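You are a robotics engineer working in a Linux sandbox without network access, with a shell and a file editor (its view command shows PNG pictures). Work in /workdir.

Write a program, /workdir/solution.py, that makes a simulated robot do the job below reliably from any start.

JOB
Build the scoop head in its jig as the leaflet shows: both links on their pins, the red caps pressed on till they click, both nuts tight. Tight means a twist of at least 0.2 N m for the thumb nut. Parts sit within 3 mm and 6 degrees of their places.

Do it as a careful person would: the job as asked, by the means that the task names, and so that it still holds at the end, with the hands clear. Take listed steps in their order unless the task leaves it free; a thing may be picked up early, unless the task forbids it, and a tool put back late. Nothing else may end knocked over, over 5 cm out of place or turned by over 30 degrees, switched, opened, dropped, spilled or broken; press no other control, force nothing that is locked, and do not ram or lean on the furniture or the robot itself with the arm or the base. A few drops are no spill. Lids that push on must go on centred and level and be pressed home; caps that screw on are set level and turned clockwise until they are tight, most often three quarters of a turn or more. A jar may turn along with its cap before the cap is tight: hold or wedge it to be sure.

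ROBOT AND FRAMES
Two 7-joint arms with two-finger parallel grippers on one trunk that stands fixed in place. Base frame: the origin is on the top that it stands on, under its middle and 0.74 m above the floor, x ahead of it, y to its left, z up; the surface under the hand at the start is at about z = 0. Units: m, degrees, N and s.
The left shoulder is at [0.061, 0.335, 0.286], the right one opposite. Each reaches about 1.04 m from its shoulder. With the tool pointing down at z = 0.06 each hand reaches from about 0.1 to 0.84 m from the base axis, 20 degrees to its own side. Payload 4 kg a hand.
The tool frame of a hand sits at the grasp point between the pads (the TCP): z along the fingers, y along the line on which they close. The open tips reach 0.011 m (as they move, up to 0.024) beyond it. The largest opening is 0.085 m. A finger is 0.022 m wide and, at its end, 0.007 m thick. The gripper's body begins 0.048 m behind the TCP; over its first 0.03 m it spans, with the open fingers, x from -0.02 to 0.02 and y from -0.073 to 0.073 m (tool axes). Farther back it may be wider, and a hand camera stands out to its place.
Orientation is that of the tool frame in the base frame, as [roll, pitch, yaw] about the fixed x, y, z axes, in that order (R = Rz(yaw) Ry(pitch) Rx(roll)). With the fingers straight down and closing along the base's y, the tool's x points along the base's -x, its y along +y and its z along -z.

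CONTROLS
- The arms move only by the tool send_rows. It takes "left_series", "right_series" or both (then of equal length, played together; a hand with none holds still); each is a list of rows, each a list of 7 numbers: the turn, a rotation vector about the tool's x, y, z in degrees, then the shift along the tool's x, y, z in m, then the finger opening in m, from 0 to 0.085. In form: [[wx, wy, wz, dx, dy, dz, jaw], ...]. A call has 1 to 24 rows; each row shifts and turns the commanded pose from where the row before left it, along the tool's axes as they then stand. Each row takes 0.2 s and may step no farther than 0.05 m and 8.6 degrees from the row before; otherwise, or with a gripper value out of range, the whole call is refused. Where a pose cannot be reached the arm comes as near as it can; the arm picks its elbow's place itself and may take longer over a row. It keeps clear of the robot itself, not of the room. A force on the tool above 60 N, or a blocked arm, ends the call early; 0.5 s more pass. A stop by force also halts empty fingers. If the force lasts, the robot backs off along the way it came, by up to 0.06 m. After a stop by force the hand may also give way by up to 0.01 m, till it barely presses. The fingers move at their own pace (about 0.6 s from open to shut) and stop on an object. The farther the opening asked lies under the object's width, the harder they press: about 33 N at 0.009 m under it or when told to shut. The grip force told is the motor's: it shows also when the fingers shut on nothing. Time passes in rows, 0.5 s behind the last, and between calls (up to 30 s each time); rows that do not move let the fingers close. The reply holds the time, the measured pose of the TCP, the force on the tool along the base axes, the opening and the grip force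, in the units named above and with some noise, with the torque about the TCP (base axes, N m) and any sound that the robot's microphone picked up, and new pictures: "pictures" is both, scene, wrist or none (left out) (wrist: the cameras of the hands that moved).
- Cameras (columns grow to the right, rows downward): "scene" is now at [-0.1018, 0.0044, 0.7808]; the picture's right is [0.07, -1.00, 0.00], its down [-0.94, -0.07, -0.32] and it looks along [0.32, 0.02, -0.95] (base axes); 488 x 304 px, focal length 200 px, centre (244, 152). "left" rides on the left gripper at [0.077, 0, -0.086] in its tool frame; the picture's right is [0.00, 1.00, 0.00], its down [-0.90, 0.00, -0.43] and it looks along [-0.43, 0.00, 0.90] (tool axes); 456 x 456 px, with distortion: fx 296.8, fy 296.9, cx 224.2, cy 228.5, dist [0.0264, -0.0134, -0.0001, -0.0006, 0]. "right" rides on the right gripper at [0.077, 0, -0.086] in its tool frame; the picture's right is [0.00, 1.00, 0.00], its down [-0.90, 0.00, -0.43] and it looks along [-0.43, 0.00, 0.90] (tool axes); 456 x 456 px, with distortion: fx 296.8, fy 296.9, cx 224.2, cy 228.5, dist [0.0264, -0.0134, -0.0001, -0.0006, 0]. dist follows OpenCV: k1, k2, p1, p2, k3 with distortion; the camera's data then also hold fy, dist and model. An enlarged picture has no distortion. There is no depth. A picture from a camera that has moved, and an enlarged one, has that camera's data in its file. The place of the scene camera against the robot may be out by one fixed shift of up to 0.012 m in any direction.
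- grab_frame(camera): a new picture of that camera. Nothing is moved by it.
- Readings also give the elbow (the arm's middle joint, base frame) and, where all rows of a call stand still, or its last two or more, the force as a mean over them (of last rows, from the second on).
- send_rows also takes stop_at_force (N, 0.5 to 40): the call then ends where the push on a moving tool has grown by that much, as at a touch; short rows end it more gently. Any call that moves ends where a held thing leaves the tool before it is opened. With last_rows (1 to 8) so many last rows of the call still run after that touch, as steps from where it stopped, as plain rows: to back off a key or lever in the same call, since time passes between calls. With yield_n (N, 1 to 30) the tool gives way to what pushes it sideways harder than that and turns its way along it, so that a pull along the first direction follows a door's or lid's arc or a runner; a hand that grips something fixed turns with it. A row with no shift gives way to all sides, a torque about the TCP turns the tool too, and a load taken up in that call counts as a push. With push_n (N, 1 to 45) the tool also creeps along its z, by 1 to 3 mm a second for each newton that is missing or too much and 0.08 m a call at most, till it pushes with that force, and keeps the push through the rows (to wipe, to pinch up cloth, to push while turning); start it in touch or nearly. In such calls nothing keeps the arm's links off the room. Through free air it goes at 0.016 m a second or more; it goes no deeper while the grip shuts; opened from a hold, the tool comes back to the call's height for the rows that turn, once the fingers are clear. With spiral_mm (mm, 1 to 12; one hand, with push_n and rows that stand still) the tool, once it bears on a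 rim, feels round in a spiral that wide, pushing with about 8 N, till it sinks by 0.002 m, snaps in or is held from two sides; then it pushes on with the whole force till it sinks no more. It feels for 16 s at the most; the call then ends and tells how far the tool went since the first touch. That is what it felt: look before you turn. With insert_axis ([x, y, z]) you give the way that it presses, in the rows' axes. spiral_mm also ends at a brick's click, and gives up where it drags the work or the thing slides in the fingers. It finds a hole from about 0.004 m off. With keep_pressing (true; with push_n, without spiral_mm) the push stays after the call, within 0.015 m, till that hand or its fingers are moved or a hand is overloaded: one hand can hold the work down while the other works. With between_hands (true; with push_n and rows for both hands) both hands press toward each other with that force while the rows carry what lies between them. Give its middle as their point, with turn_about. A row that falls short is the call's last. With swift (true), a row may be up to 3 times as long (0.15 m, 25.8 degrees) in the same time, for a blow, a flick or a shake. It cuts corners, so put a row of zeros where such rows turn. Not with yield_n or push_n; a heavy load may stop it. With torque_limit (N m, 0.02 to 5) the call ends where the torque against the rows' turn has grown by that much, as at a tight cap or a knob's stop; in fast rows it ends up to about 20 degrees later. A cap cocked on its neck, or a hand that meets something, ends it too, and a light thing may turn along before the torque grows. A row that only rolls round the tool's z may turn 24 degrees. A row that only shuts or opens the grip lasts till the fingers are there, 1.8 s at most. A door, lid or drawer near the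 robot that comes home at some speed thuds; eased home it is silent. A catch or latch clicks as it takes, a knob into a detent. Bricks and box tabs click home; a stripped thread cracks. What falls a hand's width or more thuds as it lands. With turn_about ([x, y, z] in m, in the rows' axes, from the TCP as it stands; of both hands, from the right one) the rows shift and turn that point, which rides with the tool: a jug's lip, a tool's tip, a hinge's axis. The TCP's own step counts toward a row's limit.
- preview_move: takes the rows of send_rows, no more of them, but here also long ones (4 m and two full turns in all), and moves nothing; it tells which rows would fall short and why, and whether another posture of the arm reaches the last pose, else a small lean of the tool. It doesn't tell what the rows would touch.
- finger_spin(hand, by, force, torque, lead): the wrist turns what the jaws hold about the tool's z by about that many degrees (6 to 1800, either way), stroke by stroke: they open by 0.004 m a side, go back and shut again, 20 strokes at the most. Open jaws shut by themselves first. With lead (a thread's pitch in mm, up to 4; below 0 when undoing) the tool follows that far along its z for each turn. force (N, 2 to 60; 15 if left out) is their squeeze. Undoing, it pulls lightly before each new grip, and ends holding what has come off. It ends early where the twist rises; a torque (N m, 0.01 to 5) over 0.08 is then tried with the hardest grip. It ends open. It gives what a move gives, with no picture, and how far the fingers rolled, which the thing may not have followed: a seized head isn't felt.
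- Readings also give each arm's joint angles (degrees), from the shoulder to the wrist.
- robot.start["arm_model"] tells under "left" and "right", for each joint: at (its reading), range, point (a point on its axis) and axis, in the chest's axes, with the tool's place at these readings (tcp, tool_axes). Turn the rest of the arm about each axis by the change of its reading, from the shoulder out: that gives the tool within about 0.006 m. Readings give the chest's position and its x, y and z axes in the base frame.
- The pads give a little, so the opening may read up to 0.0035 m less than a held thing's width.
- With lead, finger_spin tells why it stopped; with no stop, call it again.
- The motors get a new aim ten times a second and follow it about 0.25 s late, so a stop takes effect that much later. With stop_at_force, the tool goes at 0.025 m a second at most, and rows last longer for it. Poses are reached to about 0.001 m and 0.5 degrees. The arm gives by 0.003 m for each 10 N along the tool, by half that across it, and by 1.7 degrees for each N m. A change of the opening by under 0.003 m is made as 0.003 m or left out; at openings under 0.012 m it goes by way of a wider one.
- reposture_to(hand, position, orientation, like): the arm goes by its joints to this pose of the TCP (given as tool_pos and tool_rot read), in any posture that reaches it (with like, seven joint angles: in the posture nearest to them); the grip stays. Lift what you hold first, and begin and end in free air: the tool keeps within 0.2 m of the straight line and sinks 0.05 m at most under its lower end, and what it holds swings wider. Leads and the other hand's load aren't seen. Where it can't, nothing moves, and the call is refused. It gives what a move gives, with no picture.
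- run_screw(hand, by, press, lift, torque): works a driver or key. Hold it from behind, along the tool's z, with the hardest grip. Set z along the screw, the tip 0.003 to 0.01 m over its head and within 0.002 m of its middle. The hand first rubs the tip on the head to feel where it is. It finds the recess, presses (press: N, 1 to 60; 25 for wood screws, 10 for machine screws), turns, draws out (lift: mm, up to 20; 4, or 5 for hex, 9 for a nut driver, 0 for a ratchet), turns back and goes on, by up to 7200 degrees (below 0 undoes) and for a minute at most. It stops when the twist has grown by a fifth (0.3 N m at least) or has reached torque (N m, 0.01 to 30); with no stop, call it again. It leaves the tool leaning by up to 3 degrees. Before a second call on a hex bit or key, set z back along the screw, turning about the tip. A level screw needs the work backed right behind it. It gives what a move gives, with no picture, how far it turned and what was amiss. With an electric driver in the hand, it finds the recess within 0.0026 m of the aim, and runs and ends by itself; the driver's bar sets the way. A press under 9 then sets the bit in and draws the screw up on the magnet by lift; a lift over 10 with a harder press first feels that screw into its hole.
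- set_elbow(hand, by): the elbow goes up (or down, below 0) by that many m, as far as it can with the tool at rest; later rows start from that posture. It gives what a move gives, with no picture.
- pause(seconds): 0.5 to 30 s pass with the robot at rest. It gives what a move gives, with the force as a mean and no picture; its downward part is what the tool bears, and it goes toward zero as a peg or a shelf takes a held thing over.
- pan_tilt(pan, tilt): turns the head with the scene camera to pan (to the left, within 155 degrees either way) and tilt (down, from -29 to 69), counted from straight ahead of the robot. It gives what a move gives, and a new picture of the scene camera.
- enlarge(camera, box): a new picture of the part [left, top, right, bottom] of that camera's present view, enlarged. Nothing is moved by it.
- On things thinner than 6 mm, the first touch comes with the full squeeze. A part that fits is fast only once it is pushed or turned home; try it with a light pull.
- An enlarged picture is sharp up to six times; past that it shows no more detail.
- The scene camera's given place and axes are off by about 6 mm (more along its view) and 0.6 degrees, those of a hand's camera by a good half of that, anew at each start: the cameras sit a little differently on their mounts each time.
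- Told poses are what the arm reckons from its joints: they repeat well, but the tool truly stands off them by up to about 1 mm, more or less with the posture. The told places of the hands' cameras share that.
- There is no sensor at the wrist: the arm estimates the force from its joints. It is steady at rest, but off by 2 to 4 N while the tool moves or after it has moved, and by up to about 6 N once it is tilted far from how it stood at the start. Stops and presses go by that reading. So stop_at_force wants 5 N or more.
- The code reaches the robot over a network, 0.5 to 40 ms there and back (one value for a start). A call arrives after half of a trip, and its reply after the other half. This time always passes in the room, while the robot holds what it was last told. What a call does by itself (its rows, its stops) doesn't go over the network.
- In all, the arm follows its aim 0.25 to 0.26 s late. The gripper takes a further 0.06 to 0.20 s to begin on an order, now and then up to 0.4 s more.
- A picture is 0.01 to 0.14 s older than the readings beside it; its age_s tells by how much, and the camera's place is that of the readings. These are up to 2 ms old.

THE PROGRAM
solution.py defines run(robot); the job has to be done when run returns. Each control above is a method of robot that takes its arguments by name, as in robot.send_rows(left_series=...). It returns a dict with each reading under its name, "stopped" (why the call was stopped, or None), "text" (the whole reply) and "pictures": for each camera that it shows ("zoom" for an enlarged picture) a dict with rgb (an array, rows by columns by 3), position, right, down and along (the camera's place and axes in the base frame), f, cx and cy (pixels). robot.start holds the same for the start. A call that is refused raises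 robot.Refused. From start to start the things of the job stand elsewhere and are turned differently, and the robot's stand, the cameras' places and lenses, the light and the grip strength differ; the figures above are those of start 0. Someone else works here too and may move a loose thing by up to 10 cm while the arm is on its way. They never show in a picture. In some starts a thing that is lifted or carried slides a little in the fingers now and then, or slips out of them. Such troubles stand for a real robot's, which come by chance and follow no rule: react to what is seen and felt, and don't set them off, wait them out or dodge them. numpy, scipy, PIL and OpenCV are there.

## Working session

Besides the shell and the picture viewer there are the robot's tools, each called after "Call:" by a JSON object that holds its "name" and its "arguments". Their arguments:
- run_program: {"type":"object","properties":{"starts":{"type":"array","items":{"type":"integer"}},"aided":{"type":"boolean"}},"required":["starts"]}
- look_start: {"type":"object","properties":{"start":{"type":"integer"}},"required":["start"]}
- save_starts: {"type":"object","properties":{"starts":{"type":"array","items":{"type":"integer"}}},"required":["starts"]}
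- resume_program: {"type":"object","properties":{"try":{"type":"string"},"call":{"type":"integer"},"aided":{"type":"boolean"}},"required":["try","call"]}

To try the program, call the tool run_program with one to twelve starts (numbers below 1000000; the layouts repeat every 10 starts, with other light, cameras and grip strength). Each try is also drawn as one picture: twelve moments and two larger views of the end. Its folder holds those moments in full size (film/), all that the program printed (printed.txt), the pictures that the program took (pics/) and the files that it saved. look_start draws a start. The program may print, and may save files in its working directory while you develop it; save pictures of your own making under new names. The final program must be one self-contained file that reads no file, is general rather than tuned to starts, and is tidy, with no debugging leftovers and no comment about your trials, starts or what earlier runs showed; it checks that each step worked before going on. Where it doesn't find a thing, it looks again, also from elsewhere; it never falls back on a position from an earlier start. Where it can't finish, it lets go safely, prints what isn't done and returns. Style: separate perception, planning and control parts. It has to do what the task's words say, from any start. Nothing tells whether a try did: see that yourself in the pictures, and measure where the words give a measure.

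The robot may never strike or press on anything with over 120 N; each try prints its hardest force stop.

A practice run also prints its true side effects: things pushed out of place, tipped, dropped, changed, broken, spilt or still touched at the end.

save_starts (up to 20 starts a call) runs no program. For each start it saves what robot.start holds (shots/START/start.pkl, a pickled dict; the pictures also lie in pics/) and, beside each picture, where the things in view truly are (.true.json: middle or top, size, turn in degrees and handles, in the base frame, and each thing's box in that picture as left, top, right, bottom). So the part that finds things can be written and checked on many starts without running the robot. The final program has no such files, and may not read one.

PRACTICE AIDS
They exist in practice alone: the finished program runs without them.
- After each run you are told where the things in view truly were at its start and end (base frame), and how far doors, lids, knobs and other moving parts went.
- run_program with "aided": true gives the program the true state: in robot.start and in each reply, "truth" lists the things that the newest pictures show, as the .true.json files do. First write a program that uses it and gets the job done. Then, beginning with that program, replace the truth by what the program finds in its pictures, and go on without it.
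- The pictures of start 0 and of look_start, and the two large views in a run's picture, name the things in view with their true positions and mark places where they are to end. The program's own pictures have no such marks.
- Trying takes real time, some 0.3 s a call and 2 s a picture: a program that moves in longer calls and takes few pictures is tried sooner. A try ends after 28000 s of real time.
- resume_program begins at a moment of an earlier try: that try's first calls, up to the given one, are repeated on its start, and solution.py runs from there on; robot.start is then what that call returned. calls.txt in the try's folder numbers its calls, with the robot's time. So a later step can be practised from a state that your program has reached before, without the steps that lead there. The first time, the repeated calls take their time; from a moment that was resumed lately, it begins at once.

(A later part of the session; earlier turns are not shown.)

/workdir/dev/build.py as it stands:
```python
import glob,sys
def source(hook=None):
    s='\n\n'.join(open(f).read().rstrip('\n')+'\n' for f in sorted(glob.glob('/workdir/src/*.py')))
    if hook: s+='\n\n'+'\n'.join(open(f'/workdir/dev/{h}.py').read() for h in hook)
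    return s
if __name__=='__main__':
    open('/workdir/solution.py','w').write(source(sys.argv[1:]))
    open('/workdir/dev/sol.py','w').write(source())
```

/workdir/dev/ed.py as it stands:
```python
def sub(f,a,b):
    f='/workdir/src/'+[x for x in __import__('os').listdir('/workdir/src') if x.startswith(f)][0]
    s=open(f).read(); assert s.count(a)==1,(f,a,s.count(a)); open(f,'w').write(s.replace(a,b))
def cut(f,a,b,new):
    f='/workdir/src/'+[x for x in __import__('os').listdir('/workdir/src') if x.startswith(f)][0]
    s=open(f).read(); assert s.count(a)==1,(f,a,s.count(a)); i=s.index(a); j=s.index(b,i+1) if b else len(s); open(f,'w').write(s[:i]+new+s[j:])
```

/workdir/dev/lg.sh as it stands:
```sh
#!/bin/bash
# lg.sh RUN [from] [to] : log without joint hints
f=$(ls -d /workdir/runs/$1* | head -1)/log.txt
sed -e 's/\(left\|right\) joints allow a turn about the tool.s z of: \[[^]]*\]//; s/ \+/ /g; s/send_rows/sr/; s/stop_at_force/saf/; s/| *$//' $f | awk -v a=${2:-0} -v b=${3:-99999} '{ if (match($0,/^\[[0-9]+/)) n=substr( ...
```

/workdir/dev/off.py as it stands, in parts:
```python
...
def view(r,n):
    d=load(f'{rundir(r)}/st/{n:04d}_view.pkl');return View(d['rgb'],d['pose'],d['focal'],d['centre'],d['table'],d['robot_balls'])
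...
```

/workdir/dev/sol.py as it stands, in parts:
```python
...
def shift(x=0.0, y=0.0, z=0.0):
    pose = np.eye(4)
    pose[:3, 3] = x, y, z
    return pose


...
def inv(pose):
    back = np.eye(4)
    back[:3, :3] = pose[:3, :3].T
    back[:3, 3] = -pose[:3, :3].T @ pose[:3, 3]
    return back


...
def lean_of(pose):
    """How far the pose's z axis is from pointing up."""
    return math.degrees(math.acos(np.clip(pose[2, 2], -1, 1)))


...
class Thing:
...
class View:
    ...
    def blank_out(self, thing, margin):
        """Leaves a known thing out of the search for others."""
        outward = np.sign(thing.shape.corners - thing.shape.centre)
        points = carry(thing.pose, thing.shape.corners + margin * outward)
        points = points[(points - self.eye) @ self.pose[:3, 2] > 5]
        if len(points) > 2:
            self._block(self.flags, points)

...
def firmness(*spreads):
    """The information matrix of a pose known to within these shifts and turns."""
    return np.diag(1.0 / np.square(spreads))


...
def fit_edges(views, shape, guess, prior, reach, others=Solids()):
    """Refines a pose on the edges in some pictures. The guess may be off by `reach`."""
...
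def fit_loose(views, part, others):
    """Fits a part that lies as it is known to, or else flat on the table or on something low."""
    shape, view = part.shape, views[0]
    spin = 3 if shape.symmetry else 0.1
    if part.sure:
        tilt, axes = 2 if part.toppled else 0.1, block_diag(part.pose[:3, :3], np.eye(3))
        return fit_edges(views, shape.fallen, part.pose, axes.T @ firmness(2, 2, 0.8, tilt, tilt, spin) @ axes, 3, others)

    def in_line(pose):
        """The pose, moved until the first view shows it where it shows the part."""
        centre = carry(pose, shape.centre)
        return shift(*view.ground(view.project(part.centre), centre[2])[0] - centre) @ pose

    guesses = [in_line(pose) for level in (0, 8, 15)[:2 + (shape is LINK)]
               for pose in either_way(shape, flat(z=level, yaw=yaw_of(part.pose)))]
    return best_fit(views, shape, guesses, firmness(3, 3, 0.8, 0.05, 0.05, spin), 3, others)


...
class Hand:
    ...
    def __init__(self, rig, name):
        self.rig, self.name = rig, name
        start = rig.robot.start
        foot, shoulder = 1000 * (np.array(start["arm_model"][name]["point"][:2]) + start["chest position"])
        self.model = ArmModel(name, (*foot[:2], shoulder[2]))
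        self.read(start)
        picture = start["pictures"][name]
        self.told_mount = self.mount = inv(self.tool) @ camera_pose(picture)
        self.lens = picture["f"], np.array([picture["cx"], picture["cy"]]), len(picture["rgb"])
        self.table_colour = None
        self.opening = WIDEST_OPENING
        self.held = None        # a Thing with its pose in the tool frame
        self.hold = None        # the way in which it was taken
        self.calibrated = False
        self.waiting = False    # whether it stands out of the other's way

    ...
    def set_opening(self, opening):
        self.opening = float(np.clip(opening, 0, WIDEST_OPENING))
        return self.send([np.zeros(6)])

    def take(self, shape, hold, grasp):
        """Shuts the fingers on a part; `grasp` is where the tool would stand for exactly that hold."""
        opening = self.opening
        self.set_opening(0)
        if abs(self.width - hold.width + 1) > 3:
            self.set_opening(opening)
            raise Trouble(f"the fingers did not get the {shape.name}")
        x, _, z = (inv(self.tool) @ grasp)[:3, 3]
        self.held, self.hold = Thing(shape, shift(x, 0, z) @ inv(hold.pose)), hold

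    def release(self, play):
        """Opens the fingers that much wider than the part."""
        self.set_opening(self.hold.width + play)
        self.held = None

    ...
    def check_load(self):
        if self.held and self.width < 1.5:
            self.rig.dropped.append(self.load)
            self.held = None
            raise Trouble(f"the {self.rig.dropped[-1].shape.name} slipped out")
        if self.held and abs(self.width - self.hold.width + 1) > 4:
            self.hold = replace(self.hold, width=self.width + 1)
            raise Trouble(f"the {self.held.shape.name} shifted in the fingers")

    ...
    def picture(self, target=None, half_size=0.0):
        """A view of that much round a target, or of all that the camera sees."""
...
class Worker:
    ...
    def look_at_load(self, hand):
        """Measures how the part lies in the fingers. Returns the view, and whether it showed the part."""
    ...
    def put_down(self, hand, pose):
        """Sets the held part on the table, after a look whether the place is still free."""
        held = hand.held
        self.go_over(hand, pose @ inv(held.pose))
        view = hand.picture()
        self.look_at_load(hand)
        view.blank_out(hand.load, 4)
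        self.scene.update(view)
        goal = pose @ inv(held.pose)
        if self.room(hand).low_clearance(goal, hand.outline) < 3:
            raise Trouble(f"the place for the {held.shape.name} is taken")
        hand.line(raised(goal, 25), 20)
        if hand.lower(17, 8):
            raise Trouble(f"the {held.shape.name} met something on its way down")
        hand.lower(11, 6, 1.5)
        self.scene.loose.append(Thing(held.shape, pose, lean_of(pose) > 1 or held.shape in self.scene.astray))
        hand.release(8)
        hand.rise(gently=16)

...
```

```bash
cd /workdir; for d in runs/02[5-9]_*; do awk -v d=$(basename $d) '/\] put_down/{f=1} f&&/fit_held/{print d, $0; f=0}' $d/log.txt | sed 's/\[[0-9]* [0-9]*s t=[0-9]*\]//' | cut -c1-170; done
```

```text
025_start40      fit_held link [255] (249.9,278.7,112.4 yaw 0.3 lean 0.3) d [-0.86  0.67 -0.32 -0.07  0.05  0.1 ] sup 0.95
025_start41      fit_held link [228] (354.2,-292.0,112.0 yaw 120.1 lean 0.2) d [ 0.14 -0.13  0.2   0.01 -0.19  0.08] sup 0.97
025_start41      fit_held cap [320] (114.5,-172.9,111.1 yaw 75.2 lean 0.3) d [-0.28  0.24 -0.4   0.05 -0.01  0.  ] sup 0.85
025_start41      fit_held cover [383] (41.2,-190.8,113.9 yaw -119.6 lean 1.2) d [ 1.52 -0.28  2.09  0.06 -1.13 -0.05] sup 0.92
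025_start41      fit_held nut [529] (354.8,-233.6,111.1 yaw 30.0 lean 0.6) d [-0.15  0.18 -0.42 -0.03 -0.2   0.  ] sup 0.96
025_start42      fit_held bush [123] (265.1,325.5,113.1 yaw -60.2 lean 0.3) d [-0.71  0.72 -0.08  0.21 -0.01 -0.  ] sup 0.8
025_start43      fit_held bush [146] (577.9,-85.6,110.7 yaw 104.9 lean 0.2) d [-0.68  0.18 -1.03 -0.02  0.29  0.  ] sup 0.98
025_start43      fit_held link [265] (377.5,-224.6,111.8 yaw 120.0 lean 0.5) d [ 1.45 -0.21  0.23 -0.02 -0.55  0.01] sup 0.96
025_start43      fit_held link [313] (618.8,-65.7,111.6 yaw 89.9 lean 0.4) d [-0.37  0.16 -0.63 -0.01 -0.11 -0.15] sup 0.97
025_start43      fit_held cap [401] (580.2,-4.4,111.3 yaw -60.0 lean 0.5) d [-0.3   0.24 -0.69 -0.05 -0.03 -0.  ] sup 0.96
025_start43      fit_held nut [604] (258.6,-184.6,111.8 yaw -90.2 lean 0.2) d [-0.19  0.19  0.3  -0.03 -0.03 -0.  ] sup 0.93
025_start44      fit_held link [246] (248.3,-337.9,110.9 yaw 150.4 lean 0.2) d [ 0.47  0.46 -0.33 -0.03 -0.17  0.46] sup 0.89
025_start44      fit_held cap [335] (248.0,-278.2,109.7 yaw 30.2 lean 0.1) d [-0.9   0.39 -1.24 -0.06 -0.08  0.  ] sup 0.94
025_start44      fit_held nut [455] (87.2,-181.2,112.1 yaw 75.4 lean 0.2) d [-0.01 -0.32  0.03  0.05  0.01  0.  ] sup 0.92
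025_start45      fit_held left jaw [102] (342.4,-149.4,111.3 yaw -90.8 lean 0.4) d [-0.61  0.39 -0.27 -0.23  0.42 -0.71] sup 0.92
025_start45      fit_held bush [213] (169.5,6.9,110.3 yaw 75.0 lean 0.6) d [-0.93  0.59 -0.82  0.18 -0.15  0.  ] sup 0.81
025_start45      fit_held bush [369] (91.6,-171.9,112.0 yaw 75.1 lean 0.3) d [-0.12  0.57  0.01 -0.12  0.2  -0.  ] sup 0.83
025_start45      fit_held link [486] (349.2,-251.0,111.6 yaw 90.4 lean 0.2) d [-0.07 -0.59  0.17  0.04 -0.21 -0.05] sup 0.92
025_start45      fit_held cap [563] (228.6,-13.2,111.2 yaw 59.6 lean 0.3) d [-0.76  0.66 -0.37 -0.04  0.08  0.  ] sup 0.92
025_start45      fit_held cover [618] (349.6,-296.8,112.2 yaw -90.3 lean 0.1) d [-0.61 -0.49 -0.02  0.02 -0.23  0.01] sup 0.88
025_start45      fit_held nut [758] (371.5,-50.8,130.0 yaw -166.5 lean 90.2) d [-0.4   0.45  0.21 -0.05 -0.06  0.  ] sup 0.95
025_start45      fit_held nut [785] (351.4,-211.1,114.5 yaw -89.9 lean 0.1) d [ 0.15  0.55  0.66 -0.09 -0.23  0.  ] sup 0.94
025_start46      fit_held nut [330] (463.8,-180.1,110.7 yaw 0.0 lean 0.2) d [-0.1   0.51 -0.32 -0.1  -0.18 -0.  ] sup 0.97
025_start47      fit_held left jaw [46] (59.2,-144.0,112.9 yaw 59.5 lean 0.1) d [-0.44  0.68  0.14 -0.06 -0.03 -0.49] sup 0.89
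025_start48      fit_held link [220] (252.9,-286.6,111.3 yaw -0.4 lean 0.2) d [-0.89  0.21 -0.25  0.04  0.   -0.21] sup 0.97
025_start49      fit_held bush [141] (272.5,293.4,111.6 yaw -14.9 lean 0.3) d [-0.62  0.06 -0.73  0.11  0.04 -0.  ] sup 0.93
025_start49      fit_held link [221] (195.3,-105.8,112.5 yaw 90.3 lean 0.4) d [0.55 0.02 0.61 0.01 0.36 0.22] sup 0.93
025_start49      fit_held link [272] (33.9,192.6,111.8 yaw 120.5 lean 0.2) d [ 0.4   0.04 -0.16 -0.    0.17  0.29] sup 0.94
026_start15      fit_held left jaw [57] (32.7,-145.9,113.1 yaw 29.6 lean 0.6) d [-0.41  0.37  0.34 -0.06  0.07 -0.95] sup 0.94
027_start10      fit_held cap [222] (129.7,-81.0,110.1 yaw -179.8 lean 0.0) d [-1.01  1.23 -0.64  0.03 -0.25 -0.  ] sup 0.92
027_start13      fit_held link [133] (385.2,-210.4,112.9 yaw 121.3 lean 0.3) d [ 0.52  0.12  0.2   0.02 -0.13  0.87] sup 0.95
027_start13      fit_held nut [217] (205.8,-72.1,111.9 yaw 29.6 lean 0.4) d [-0.46  0.14  0.35 -0.03 -0.09 -0.  ] sup 0.91
027_start15      fit_held left jaw [55] (71.7,-156.2,112.5 yaw 57.8 lean 0.4) d [-0.27  0.49  0.7  -0.07  0.04 -2.18] sup 0.93
027_start15      fit_held cover [287] (405.2,-391.1,112.3 yaw 89.8 lean 0.3) d [-0.23 -0.61  0.69  0.03 -0.06 -0.2 ] sup 0.99
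027_start15      fit_held bush [388] (122.9,-156.4,112.0 yaw 75.1 lean 0.4) d [-0.56  0.58 -0.09  0.1   0.26  0.  ] sup 0.87
027_start16      fit_held nut [262] (474.6,-202.3,112.3 yaw -89.9 lean 0.3) d [-0.47 -0.4  -0.23  0.05 -0.04 -0.  ] sup 0.99
028_start40      fit_held right jaw [124] (402.3,219.9,110.5 yaw -90.2 lean 0.9) d [-0.77  0.81 -0.52 -0.11  0.47 -0.06] sup 0.92
028_start40      fit_held bush [934] (233.1,280.8,115.0 yaw -89.9 lean 0.7) d [-0.25  0.62  0.52  0.   -1.01  0.  ] sup 0.94
028_start40      fit_held bush [1588] (332.0,-1.9,114.0 yaw -135.0 lean 0.5) d [-0.55  0.68  0.33 -0.06  0.34 -0.04] sup 0.99
028_start40      fit_held slider [1758] (226.4,123.7,112.0 yaw -90.4 lean 0.2) d [ 0.15 -0.87 -0.12  0.05  0.16 -0.14] sup 0.76
028_start40      fit_held link [1821] (193.5,319.7,112.0 yaw 150.5 lean 0.2) d [ 0.18 -0.67  0.    0.14  0.1   0.2 ] sup 0.91
028_start42      fit_held right jaw [148] (312.4,-36.0,111.7 yaw 64.1 lean 0.8) d [-4.86 -2.21 -1.09  0.47 -0.71  3.82] sup 0.83
028_start43      fit_held bush [252] (600.1,-67.9,110.6 yaw 105.1 lean 0.3) d [-0.21  0.03 -1.39 -0.01  0.16 -0.01] sup 1.0
028_start43      fit_held link [440] (579.2,-106.3,110.9 yaw 89.6 lean 0.2) d [-0.49 -0.06 -0.37  0.03  0.01 -0.13] sup 0.96
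028_start43      fit_held link [547] (408.1,-110.7,112.3 yaw -19.4 lean 0.2) d [-0.3  -0.12 -0.21 -0.02 -0.07  0.26] sup 0.95
028_start43      fit_held cap [570] (619.5,-45.2,110.8 yaw 29.8 lean 0.2) d [-0.6  -0.25 -1.38 -0.1   0.1  -0.02] sup 0.95
028_start47      fit_held left jaw [44] (59.3,-163.0,111.6 yaw 59.2 lean 0.2) d [-0.75  0.76 -0.43 -0.22 -0.2  -0.71] sup 0.86
028_start47      fit_held bush [166] (112.2,-181.6,112.1 yaw -30.3 lean 0.4) d [-0.75  0.94  0.04  0.1   0.02 -0.03] sup 0.8
028_start47      fit_held link [273] (391.3,-167.8,112.1 yaw 90.0 lean 0.1) d [-0.32  0.78 -0.38 -0.02  0.19 -0.09] sup 0.91
028_start47      fit_held cap [374] (273.8,-6.3,116.6 yaw 120.3 lean 0.3) d [ 0.51  0.61 -1.08 -0.12 -0.4   0.07] sup 0.81
028_start47      fit_held cover [496] (373.4,-212.7,112.3 yaw -90.5 lean 0.3) d [-1.14  0.81 -1.26 -0.   -0.04 -0.06] sup 0.6
029_start50      fit_held link [225] (229.0,307.5,111.8 yaw 149.4 lean 0.1) d [ 0.33  0.    0.45  0.1  -0.03 -0.03] sup 0.88
029_start51      fit_held link [254] (358.3,-295.8,112.5 yaw 119.8 lean 0.3) d [ 0.31 -0.37  0.08  0.05 -0.08  0.01] sup 0.98
029_start51      fit_held cap [340] (337.4,-175.6,110.9 yaw 29.9 lean 0.3) d [-0.29  0.4  -0.23  0.06 -0.17 -0.01] sup 0.95
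029_start51      fit_held cover [391] (357.9,-208.9,110.8 yaw 89.9 lean 0.2) d [ 0.78 -0.18 -0.38 -0.06 -0.1   0.13] sup 0.9
029_start51      fit_held nut [477] (97.1,-136.2,111.6 yaw 75.1 lean 0.1) d [ 0.24  0.38  0.33 -0.04  0.06  0.01] sup 0.97
029_start52      fit_held right jaw [227] (425.4,-21.3,195.2 yaw 156.0 lean 23.7) d [-1.08 -0.12  0.25 -0.12  0.36  0.22] sup 0.97
029_start52      fit_held right jaw [242] (367.9,46.5,110.5 yaw -59.7 lean 0.7) d [-0.02  0.15 -0.57 -0.11 -0.56  0.19] sup 0.92
029_start52      fit_held bush [332] (294.3,316.7,111.7 yaw -0.3 lean 0.5) d [-0.9  -0.06 -0.51 -0.04  0.12  0.01] sup 1.0
029_start52      fit_held cap [537] (27.2,105.8,119.2 yaw 175.1 lean 89.5) d [-0.31  0.26  0.12  0.01 -0.54 -0.  ] sup 1.0
029_start52      fit_held cap [596] (155.5,204.5,116.3 yaw 14.8 lean 0.5) d [ 1.08 -0.08 -0.07 -0.07  0.9   0.03] sup 0.95
029_start53      fit_held bush [122] (570.1,-91.0,110.7 yaw 105.1 lean 0.2) d [ 0.02  0.03 -0.49 -0.    0.03 -0.  ] sup 1.0
029_start53      fit_held link [204] (210.8,-70.1,112.9 yaw 89.4 lean 4.2) d [-1.59 -0.43  2.08 -2.84  3.32 -0.76] sup 0.83
029_start53      fit_held link [252] (590.8,-49.6,113.4 yaw 120.4 lean 0.2) d [ 0.3   0.14  0.71  0.04 -0.11  0.19] sup 0.97
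029_start53      fit_held cap [316] (-142.8,-68.9,114.9 yaw -179.9 lean 6.0) d [-6.   -0.27  3.27  0.01  5.99 -0.  ] sup 0.38
029_start53      fit_held cap [372] (451.8,30.5,112.7 yaw -0.2 lean 0.4) d [ 0.22  0.12  0.7  -0.02  0.28  0.  ] sup 0.93
029_start53      fit_held nut [549] (290.1,-189.2,112.4 yaw -90.1 lean 0.4) d [-0.29  0.02  0.14  0.03  0.08  0.01] sup 0.93
029_start54      fit_held link [230] (292.2,-327.9,111.6 yaw 149.9 lean 0.5) d [-0.   -0.67  0.08 -0.08  0.13  0.13] sup 0.87
029_start54      fit_held link [315] (251.4,-288.4,113.0 yaw 29.9 lean 0.1) d [-0.06 -0.44  0.44  0.01 -0.01 -0.13] sup 0.96
029_start54      fit_held cap [362] (333.1,-68.0,111.7 yaw -0.2 lean 0.2) d [ 0.32  0.11 -0.09  0.01 -0.12  0.  ] sup 0.44
029_start54      fit_held cap [409] (189.9,-266.8,111.5 yaw 30.4 lean 0.6) d [-0.32  0.4  -0.07 -0.02  0.35  0.  ] sup 0.91
029_start54      fit_held cap [470] (251.7,-307.3,121.8 yaw 136.2 lean 90.0) d [ 0.85  0.25 -0.56 -0.02  0.23 -0.02] sup 1.0
029_start54      fit_held cap [510] (250.6,-267.4,114.8 yaw 0.1 lean 0.4) d [-0.77  1.07  0.06  0.02  0.   -0.01] sup 0.82
029_start54      fit_held nut [591] (230.7,-287.9,111.9 yaw 15.2 lean 0.3) d [-0.65  0.65 -0.04 -0.04 -0.09  0.02] sup 1.0
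029_start55      fit_held left jaw [55] (-13.8,-190.9,113.1 yaw 59.1 lean 0.2) d [ 0.01  0.13  0.06 -0.41  0.06 -0.97] sup 0.87
029_start56      fit_held nut [325] (488.2,-176.3,110.8 yaw 0.2 lean 0.5) d [-0.31 -0.14 -0.97  0.01 -0.21 -0.  ] sup 0.97
029_start57      fit_held left jaw [48] (47.0,-115.1,110.7 yaw -28.9 lean 0.4) d [-0.99 -0.28 -0.67  0.41 -0.09  0.7 ] sup 0.87
029_start57      fit_held bush [172] (349.4,-128.2,111.4 yaw 74.8 lean 0.2) d [-0.67  0.36 -0.07 -0.05  0.13  0.03] sup 0.93
029_start57      fit_held link [294] (367.2,-46.5,113.5 yaw 120.4 lean 0.2) d [-0.06  0.33 -0.06  0.01  0.16  0.06] sup 0.94
029_start57      fit_held cap [356] (288.4,-7.1,119.0 yaw -134.8 lean 1.6) d [ 0.16  0.33  0.15  0.05 -1.74  0.05] sup 0.9
029_start57      fit_held cap [418] (348.9,-206.3,109.6 yaw 0.0 lean 0.5) d [-0.75  0.41 -0.69 -0.04 -0.26 -0.  ] sup 0.91
029_start58      fit_held link [239] (97.5,-171.2,112.1 yaw 59.9 lean 0.2) d [ 0.38  0.47  0.73 -0.   -0.18 -0.41] sup 0.94
029_start59      fit_held bush [140] (252.1,308.0,112.0 yaw 0.0 lean 0.1) d [-0.08 -0.11 -0.11  0.1  -0.13 -0.06] sup 0.98
029_start59      fit_held link [220] (150.0,-72.7,112.7 yaw 150.4 lean 0.4) d [ 0.32  0.24  0.52 -0.08 -0.27  0.32] sup 0.96
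029_start59      fit_held link [276] (70.8,128.6,111.7 yaw 120.1 lean 0.5) d [ 0.32  0.24 -0.51 -0.07  0.17  0.28] sup 0.92
029_start59      fit_held link [387] (350.0,66.3,111.7 yaw 89.9 lean 0.3) d [ 0.12 -0.09 -0.24  0.   -0.09 -0.18] sup 0.83
029_start59      fit_held link [493] (391.9,66.3,111.3 yaw 90.1 lean 0.3) d [ 0.18 -0.04 -0.29  0.04  0.05  0.  ] sup 0.98
```

```bash
cd /workdir/dev; cat > _e.py <<'EOF'
from ed import *
sub('60','''        self.hold = None        # the way in which it was taken
''','''        self.hold = None        # the way in which it was taken
        self.gripped = 0.0      # the opening that the fingers read with it
''')
sub('60','''        self.held, self.hold = Thing(shape, shift(x, 0, z) @ inv(hold.pose)), hold
''','''        self.held, self.hold, self.gripped = Thing(shape, shift(x, 0, z) @ inv(hold.pose)), hold, self.width
''')
sub('60','''        self.set_opening(self.hold.width + play)
''','''        self.set_opening(max(self.hold.width, self.width) + play)
''')
sub('60','''        if self.held and abs(self.width - self.hold.width + 1) > 4:
            self.hold = replace(self.hold, width=self.width + 1)
''','''        if self.held and abs(self.width - self.gripped) > 4:
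            self.gripped = self.width
''')
sub('70','''        view = hand.picture()
        self.look_at_load(hand)
        view.blank_out(hand.load, 4)
''','''        view = hand.picture()
        _, shown = self.look_at_load(hand)
        view.blank_out(hand.load, 4)
''')
sub('70','''        self.scene.loose.append(Thing(held.shape, pose, lean_of(pose) > 1 or held.shape in self.scene.astray))
        hand.release(8)
''','''        if not shown:
            self.scene.astray.add(held.shape)
        self.scene.loose.append(Thing(held.shape, pose, shown and (lean_of(pose) > 1 or held.shape in self.scene.astray)))
        hand.release(8 if shown else 26)
''')
sub('30','''        return fit_edges(views, shape.fallen, part.pose, axes.T @ firmness(2, 2, 0.8, tilt, tilt, spin) @ axes, 3, others)
''','''        prior = axes.T @ firmness(2, 2, 0.8, tilt, tilt, spin) @ axes
        return fit_edges(views, shape.fallen, part.pose, prior, 3, others)
''')
EOF
python3 _e.py; cd ..; awk 'length>120{print FILENAME": "FNR": "length}' src/*.py; cat dev/cfg.py | head -40
```

```text
src/70_job.py: 353: 122
import json,sys,subprocess
c=dict(trace='calibrate search look_at_part examine hand_over look_at_load choose pick put_down aim slide_on insert make_way lay_aside press seen_in_place stand_back'.split())
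for a in sys.argv[1:]:
    k,v=a.split('=');c[k]=int(v) if v.isdigit() else v
json.dump(c,open('/workdir/dev/cfg.json','w'))
subprocess.run(['python3','/workdir/dev/build.py','hook'])
```

```bash
cd /workdir/dev; cat > _e.py <<'EOF'
from ed import *
sub('70','''        self.scene.loose.append(Thing(held.shape, pose, shown and (lean_of(pose) > 1 or held.shape in self.scene.astray)))
''','''        sure = shown and (lean_of(pose) > 1 or held.shape in self.scene.astray)
        self.scene.loose.append(Thing(held.shape, pose, sure))
''')
EOF
python3 _e.py; cd ..; ls runs/029_start52*; cat runs/029_start52*/printed.txt; grep -il leaflet runs/029_start52*/*.*
```

```text
calls.txt
film
film.png
log.txt
ov
pics
printed.txt
solution.py
st
right jaw: the right jaw slipped out
right jaw: the right jaw slipped out
right jaw: the right jaw slipped out
left cap: the left arm fell short on its way
cover: the cover slipped out
front nut: the nut slipped out
The scoop head is built.
calls 895 real 2080 sim 1636.4
runs/029_start52/log.txt
runs/029_start52/solution.py
```

View /workdir/runs/029_start52/film.png

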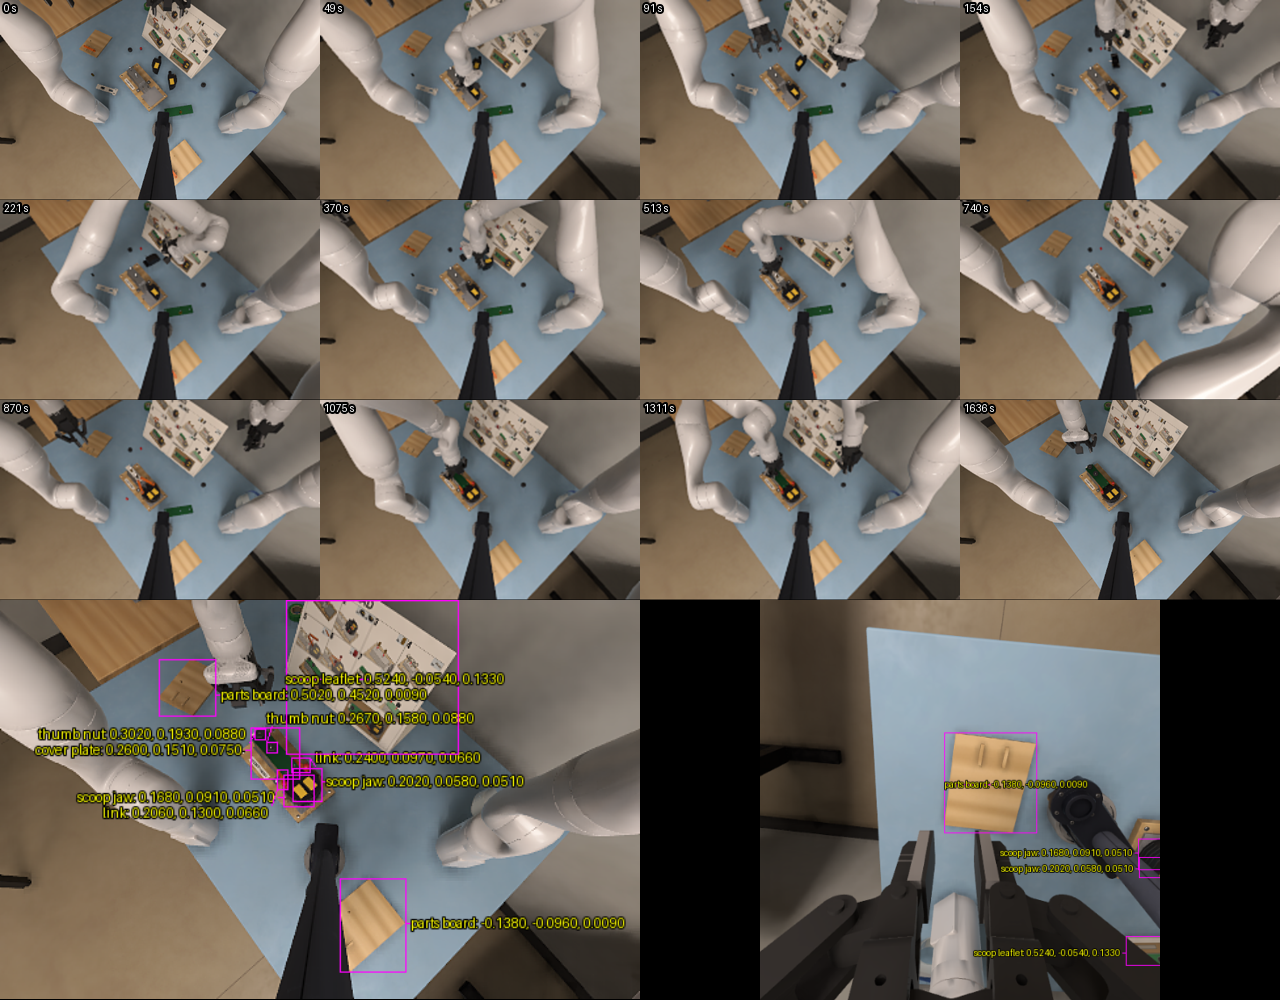

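```bash
cd /workdir; ls runs/029_start52/film runs/029_start52/pics | head -60; W=170 dev/lg.sh 029_start52 | grep 'STEP\|!!\|heard' | head -50
```

```text
runs/029_start52/film:
00_0s.png
01_49s.png
02_91s.png
03_154s.png
04_221s.png
05_370s.png
06_513s.png
07_740s.png
08_870s.png
09_1075s.png
10_1311s.png
11_1636s.png

runs/029_start52/pics:
000_left.json
000_left.png
000_right.json
000_right.png
000_scene.json
000_scene.png
001_zoom.json
001_zoom.png
002_zoom.json
002_zoom.png
003_zoom.json
003_zoom.png
004_zoom.json
004_zoom.png
005_zoom.json
005_zoom.png
006_zoom.json
006_zoom.png
007_zoom.json
007_zoom.png
008_zoom.json
008_zoom.png
009_zoom.json
009_zoom.png
010_zoom.json
010_zoom.png
011_zoom.json
011_zoom.png
012_zoom.json
012_zoom.png
013_zoom.json
013_zoom.png
014_zoom.json
014_zoom.png
015_zoom.json
015_zoom.png
016_zoom.json
016_zoom.png
023_zoom.json
023_zoom.png
028_zoom.json
028_zoom.png
030_zoom.json
030_zoom.png
033_zoom.json
[16 9s t=0] === STEP left jaw
[57 70s t=53] === STEP right jaw
[69 83s t=65] !! Trouble the right jaw slipped out
[69 83s t=65] === STEP right jaw
[131 195s t=149] . sr l 5 [316.1 17.7 178. ] [179.8 0. -89.9] w 0.0 F [-0.1 -1.2 -0.3] | heard: thud stopped in row 5 (left hand): the held thing left the tool; the comma
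[131 195s t=149] !! Trouble the right jaw slipped out
[131 195s t=149] === STEP right jaw
[174 262s t=194] . sr r 9 [313.8 8.7 214.3] [171.1 -19.7 173.4] w 0.0 F [ 1. -1. 0.4] | heard: thud stopped in row 6 (right hand): the held thing left the tool; the comma
[174 262s t=194] !! Trouble the right jaw slipped out
[179 272s t=203] === STEP right jaw
[294 497s t=392] === STEP front bush
[318 535s t=420] === STEP back bush
[363 611s t=477] === STEP slider
[399 668s t=520] === STEP left link
[432 727s t=559] === STEP right link
[489 838s t=666] === STEP left cap
[561 1025s t=799] !! Trouble the left arm fell short on its way
[561 1025s t=799] === STEP left cap
[627 1162s t=902] . sr r 5 {'saf': 8} [226.3 63.4 99.1] [179.9 0.8 -75. ] w 14.0 F [-0.4 -1.3 0.5] | heard: snap stopped in row 5 (right hand): the force on the tool chan
[632 1167s t=906] === STEP right cap
[670 1239s t=964] . sr r 4 {'saf': 12} [173.7 114.9 97.2] [-179.8 0.5 -60.3] w 14.0 F [-2.5 -2.4 14. ] | heard: snap
[675 1246s t=969] === STEP cover
[707 1300s t=1016] !! Trouble the cover slipped out
[707 1300s t=1016] === STEP cover
[767 1394s t=1078] === STEP front nut
[780 1409s t=1091] !! Trouble the nut slipped out
[780 1409s t=1091] === STEP front nut
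[796 1422s t=1091] !! Trouble the right hand found no place from which to see the nut
[796 1422s t=1091] !! Trouble the left hand found no place from which to see the nut
[858 1793s t=1395] === STEP back nut
```

```bash
cd /workdir; cat > dev/_l.py <<'EOF'
import cv2,glob,numpy as np
fs=sorted(glob.glob('runs/029_start52/film/*.png'))
ims=[cv2.imread(f,0) for f in fs]; print(ims[0].shape)
h,w=ims[0].shape; k=w/320
a=ims[0]
for name,(x,y) in dict(left=(146,32),bottom=(194,68),right=(222,30)).items():
    x,y=int(x*k),int(y*k); r=int(7*k)
    t=cv2.resize(a[y-r:y+r,x-r:x+r],None,fx=4,fy=4,interpolation=cv2.INTER_CUBIC)
    out=[]
    for f,b in zip(fs,ims):
        R=r+8
        s=cv2.resize(b[max(0,y-R):y+R,x-R:x+R],None,fx=4,fy=4,interpolation=cv2.INTER_CUBIC)
        m=cv2.matchTemplate(s,t,cv2.TM_CCOEFF_NORMED); _,v,_,p=cv2.minMaxLoc(m)
        out.append(f"{f.split('_')[-1][:-4]}:({p[0]/4-8:.1f},{p[1]/4-8:.1f}){'' if v>.9 else '?'}")
    print(name,' '.join(out))
EOF
python3 dev/_l.py
```

```text
(400, 640)
left 0s:(0.0,0.0) 49s:(0.5,8.0)? 91s:(0.2,0.0) 154s:(-6.5,1.2)? 221s:(0.0,0.2) 370s:(1.5,-0.5)? 513s:(8.0,7.5)? 740s:(1.5,-1.0) 870s:(1.8,-1.0) 1075s:(2.0,-1.2) 1311s:(1.8,-1.2) 1636s:(2.0,-1.0)
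bottom 0s:(0.0,0.0) 49s:(0.0,0.0) 91s:(-1.5,1.5)? 154s:(0.0,0.0) 221s:(0.0,0.0) 370s:(4.2,-3.2) 513s:(4.2,-3.2) 740s:(4.2,-3.5) 870s:(4.2,-3.2) 1075s:(4.2,-3.2) 1311s:(0.5,1.5)? 1636s:(4.2,-3.5)
right 0s:(0.0,0.0) 49s:(0.2,0.8)? 91s:(4.0,8.0)? 154s:(0.2,0.0) 221s:(8.0,-8.0)? 370s:(4.0,-4.8) 513s:(-8.0,-8.0)? 740s:(4.0,-5.0) 870s:(4.2,-5.0) 1075s:(4.0,-5.0) 1311s:(4.8,-5.2)? 1636s:(4.0,-5.0)
```

```bash
cd /workdir; W=190 dev/lg.sh 029_start52 196 232 | grep -v 'update\|fit_\|best_fit' | head -70
```

```text
[196 286s t=210] . sr l 14 [420.9 87.6 148.4] [179.9 0.1 130.3] w 0.0 F [-2.9 0.3 -0.3] 
[199 293s t=215] . sr l 14 [405.1 73.2 144.4] [-168. -5.7 16.1] w 0.0 F [-2.8 -0.7 -0.3] 
[200 295s t=218] . sr l 14 [393.8 52.9 138.9] [-173.7 26.1 -95.2] w 0.0 F [-1.3 0.1 1.3] 
[201 297s t=221] . sr l 14 [381.3 17.3 134.8] [140.4 0.1 149.9] w 0.0 F [-0.9 0.3 0.2] 
[202 299s t=224] . reposture_to l [381.5 17.1 134.6] [140.4 0. 149.7] w 0.0 F [-2.3 1.3 -0.5] 
[205 306s t=229] . sr l 10 [405. 50.8 143.1] [ 162.4 22.2 -134.4] w 0.0 F [-2.3 2.1 0.2] 
[206 308s t=231] . sr l 9 [428.1 70.7 149.5] [-179.8 20. -59.7] w 0.0 F [-3.1 0.7 -0.6] 
[208 314s t=231] choose (0.0,-14.0,28.8 yaw -0.6 lean 0.0)
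[208 315s t=231] choose -> left right jaw at (359.0,111.8,13.3 yaw -52.4 lean 90.4) grasp (401.7,89.3,56.6 yaw -52.4 lean 179.6) open 51.6 merit -41 direct False onward True rest 90 goal (42
[208 315s t=231] calibrate left
[208 315s t=231] look_at_part left 
[209 319s t=238] . sr l 3 [405. 112.3 153. ] [179.5 0.2 -52.6] w 0.0 F [-2. 1.3 -0.9] 
[211 321s t=238] choose (0.0,-14.0,28.8 yaw -0.6 lean 0.0) left
[211 322s t=238] choose -> left right jaw at (359.7,111.4,13.2 yaw -52.0 lean 89.6) grasp (401.8,89.1,57.3 yaw -52.0 lean 179.6) open 51.6 merit -41 direct False onward True rest 90 goal (42
[211 322s t=238] pick left 
[212 324s t=240] . sr l 1 [402.3 88.3 136.3] [-179.6 -0.1 -52.1] w 51.5 F [-0.8 -1.4 0.3] 
[213 325s t=241] . sr l 3 [401.6 88.8 76.2] [-179.6 0. -52.1] w 51.5 F [-1.7 1.1 -0.6] 
[215 326s t=242] . sr l 1 [401.8 88.4 77.7] [-179.3 0.4 -52.2] w 51.5 F [ 0.5 0.1 -0.6] 
[216 327s t=243] . sr l 1 [401.8 89.2 75.9] [-179.4 0.4 -52.1] w 51.5 F [-2.8 -0.9 1. ] 
[217 327s t=244] . sr l 1 [401.9 89.4 77. ] [-179.3 0.4 -52.1] w 51.5 F [-4.4 -1.3 -0.9] 
[218 328s t=244] . sr l 1 [401.7 88.4 76.8] [-179.3 0.4 -52.1] w 51.5 F [-4.3 0.2 -0.7] 
[219 329s t=246] . sr l 5 {'saf': 8} [402. 88.7 56.7] [-179.4 0.5 -52.1] w 51.5 F [-2.1 -1.2 0.7] 
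[220 330s t=247] . sr l 1 [402. 88.3 57. ] [-179.4 0.4 -52.1] w 40.0 F [-0.7 -1.3 1.3] 
[221 331s t=248] . sr l 2 [401.7 88. 65.3] [-179.3 0.4 -52.1] w 40.0 F [-2.4 0.4 -2.3] 
[222 333s t=250] . sr l 7 [401.7 87.6 168.8] [-179.4 0.5 -52.1] w 40.0 F [-2.2 0.9 -1.7] 
[222 333s t=250] hand_over left 
[223 336s t=253] . sr l 12 [360.8 58.7 184.9] [166.4 20.9 15.3] w 40.0 F [-1.2 -0.6 -1. ] 
[224 338s t=255] . reposture_to l [360.5 58.7 185.1] [166.4 21. 15.4] w 40.0 F [-1.2 1. -2. ] 
[225 341s t=258] . sr l 11 [359.5 31.3 200.9] [-157.7 43.8 91.3] w 40.0 F [-2.3 0.5 -2.5] 
[226 344s t=261] . sr l 11 [391.6 31.7 215.9] [-108.8 14.2 156.9] w 40.0 F [-2.4 -0.7 0.4] 
[226 344s t=261] look_at_load left
[228 347s t=263] . sr r 5 [-172.1 -178.6 472.6] [ 179.5 0. -104.5] w 34.0 F [ 1. -0.4 -0.7] 
[229 349s t=264] . sr r 3 [ -73.9 -143.8 534.3] [-179. 6.7 -125.2] w 34.0 F [1. 0.1 0.3] 
[230 353s t=267] . sr r 13 [136.4 9. 437.2] [171.3 -9.3 133.2] w 34.0 F [-0.6 -0.7 -0.2] 
[231 355s t=269] . sr r 7 [385.2 -47.4 308.4] [161. 14.2 156.1] w 34.0 F [ 1.9 -0.7 0.6] 
[232 358s t=272] . sr r 7 {'saf': 10} [411. -33.1 244.5] [161. 14.4 156. ] w 34.0 F [ 0.4 -0.6 -0.4] 
```

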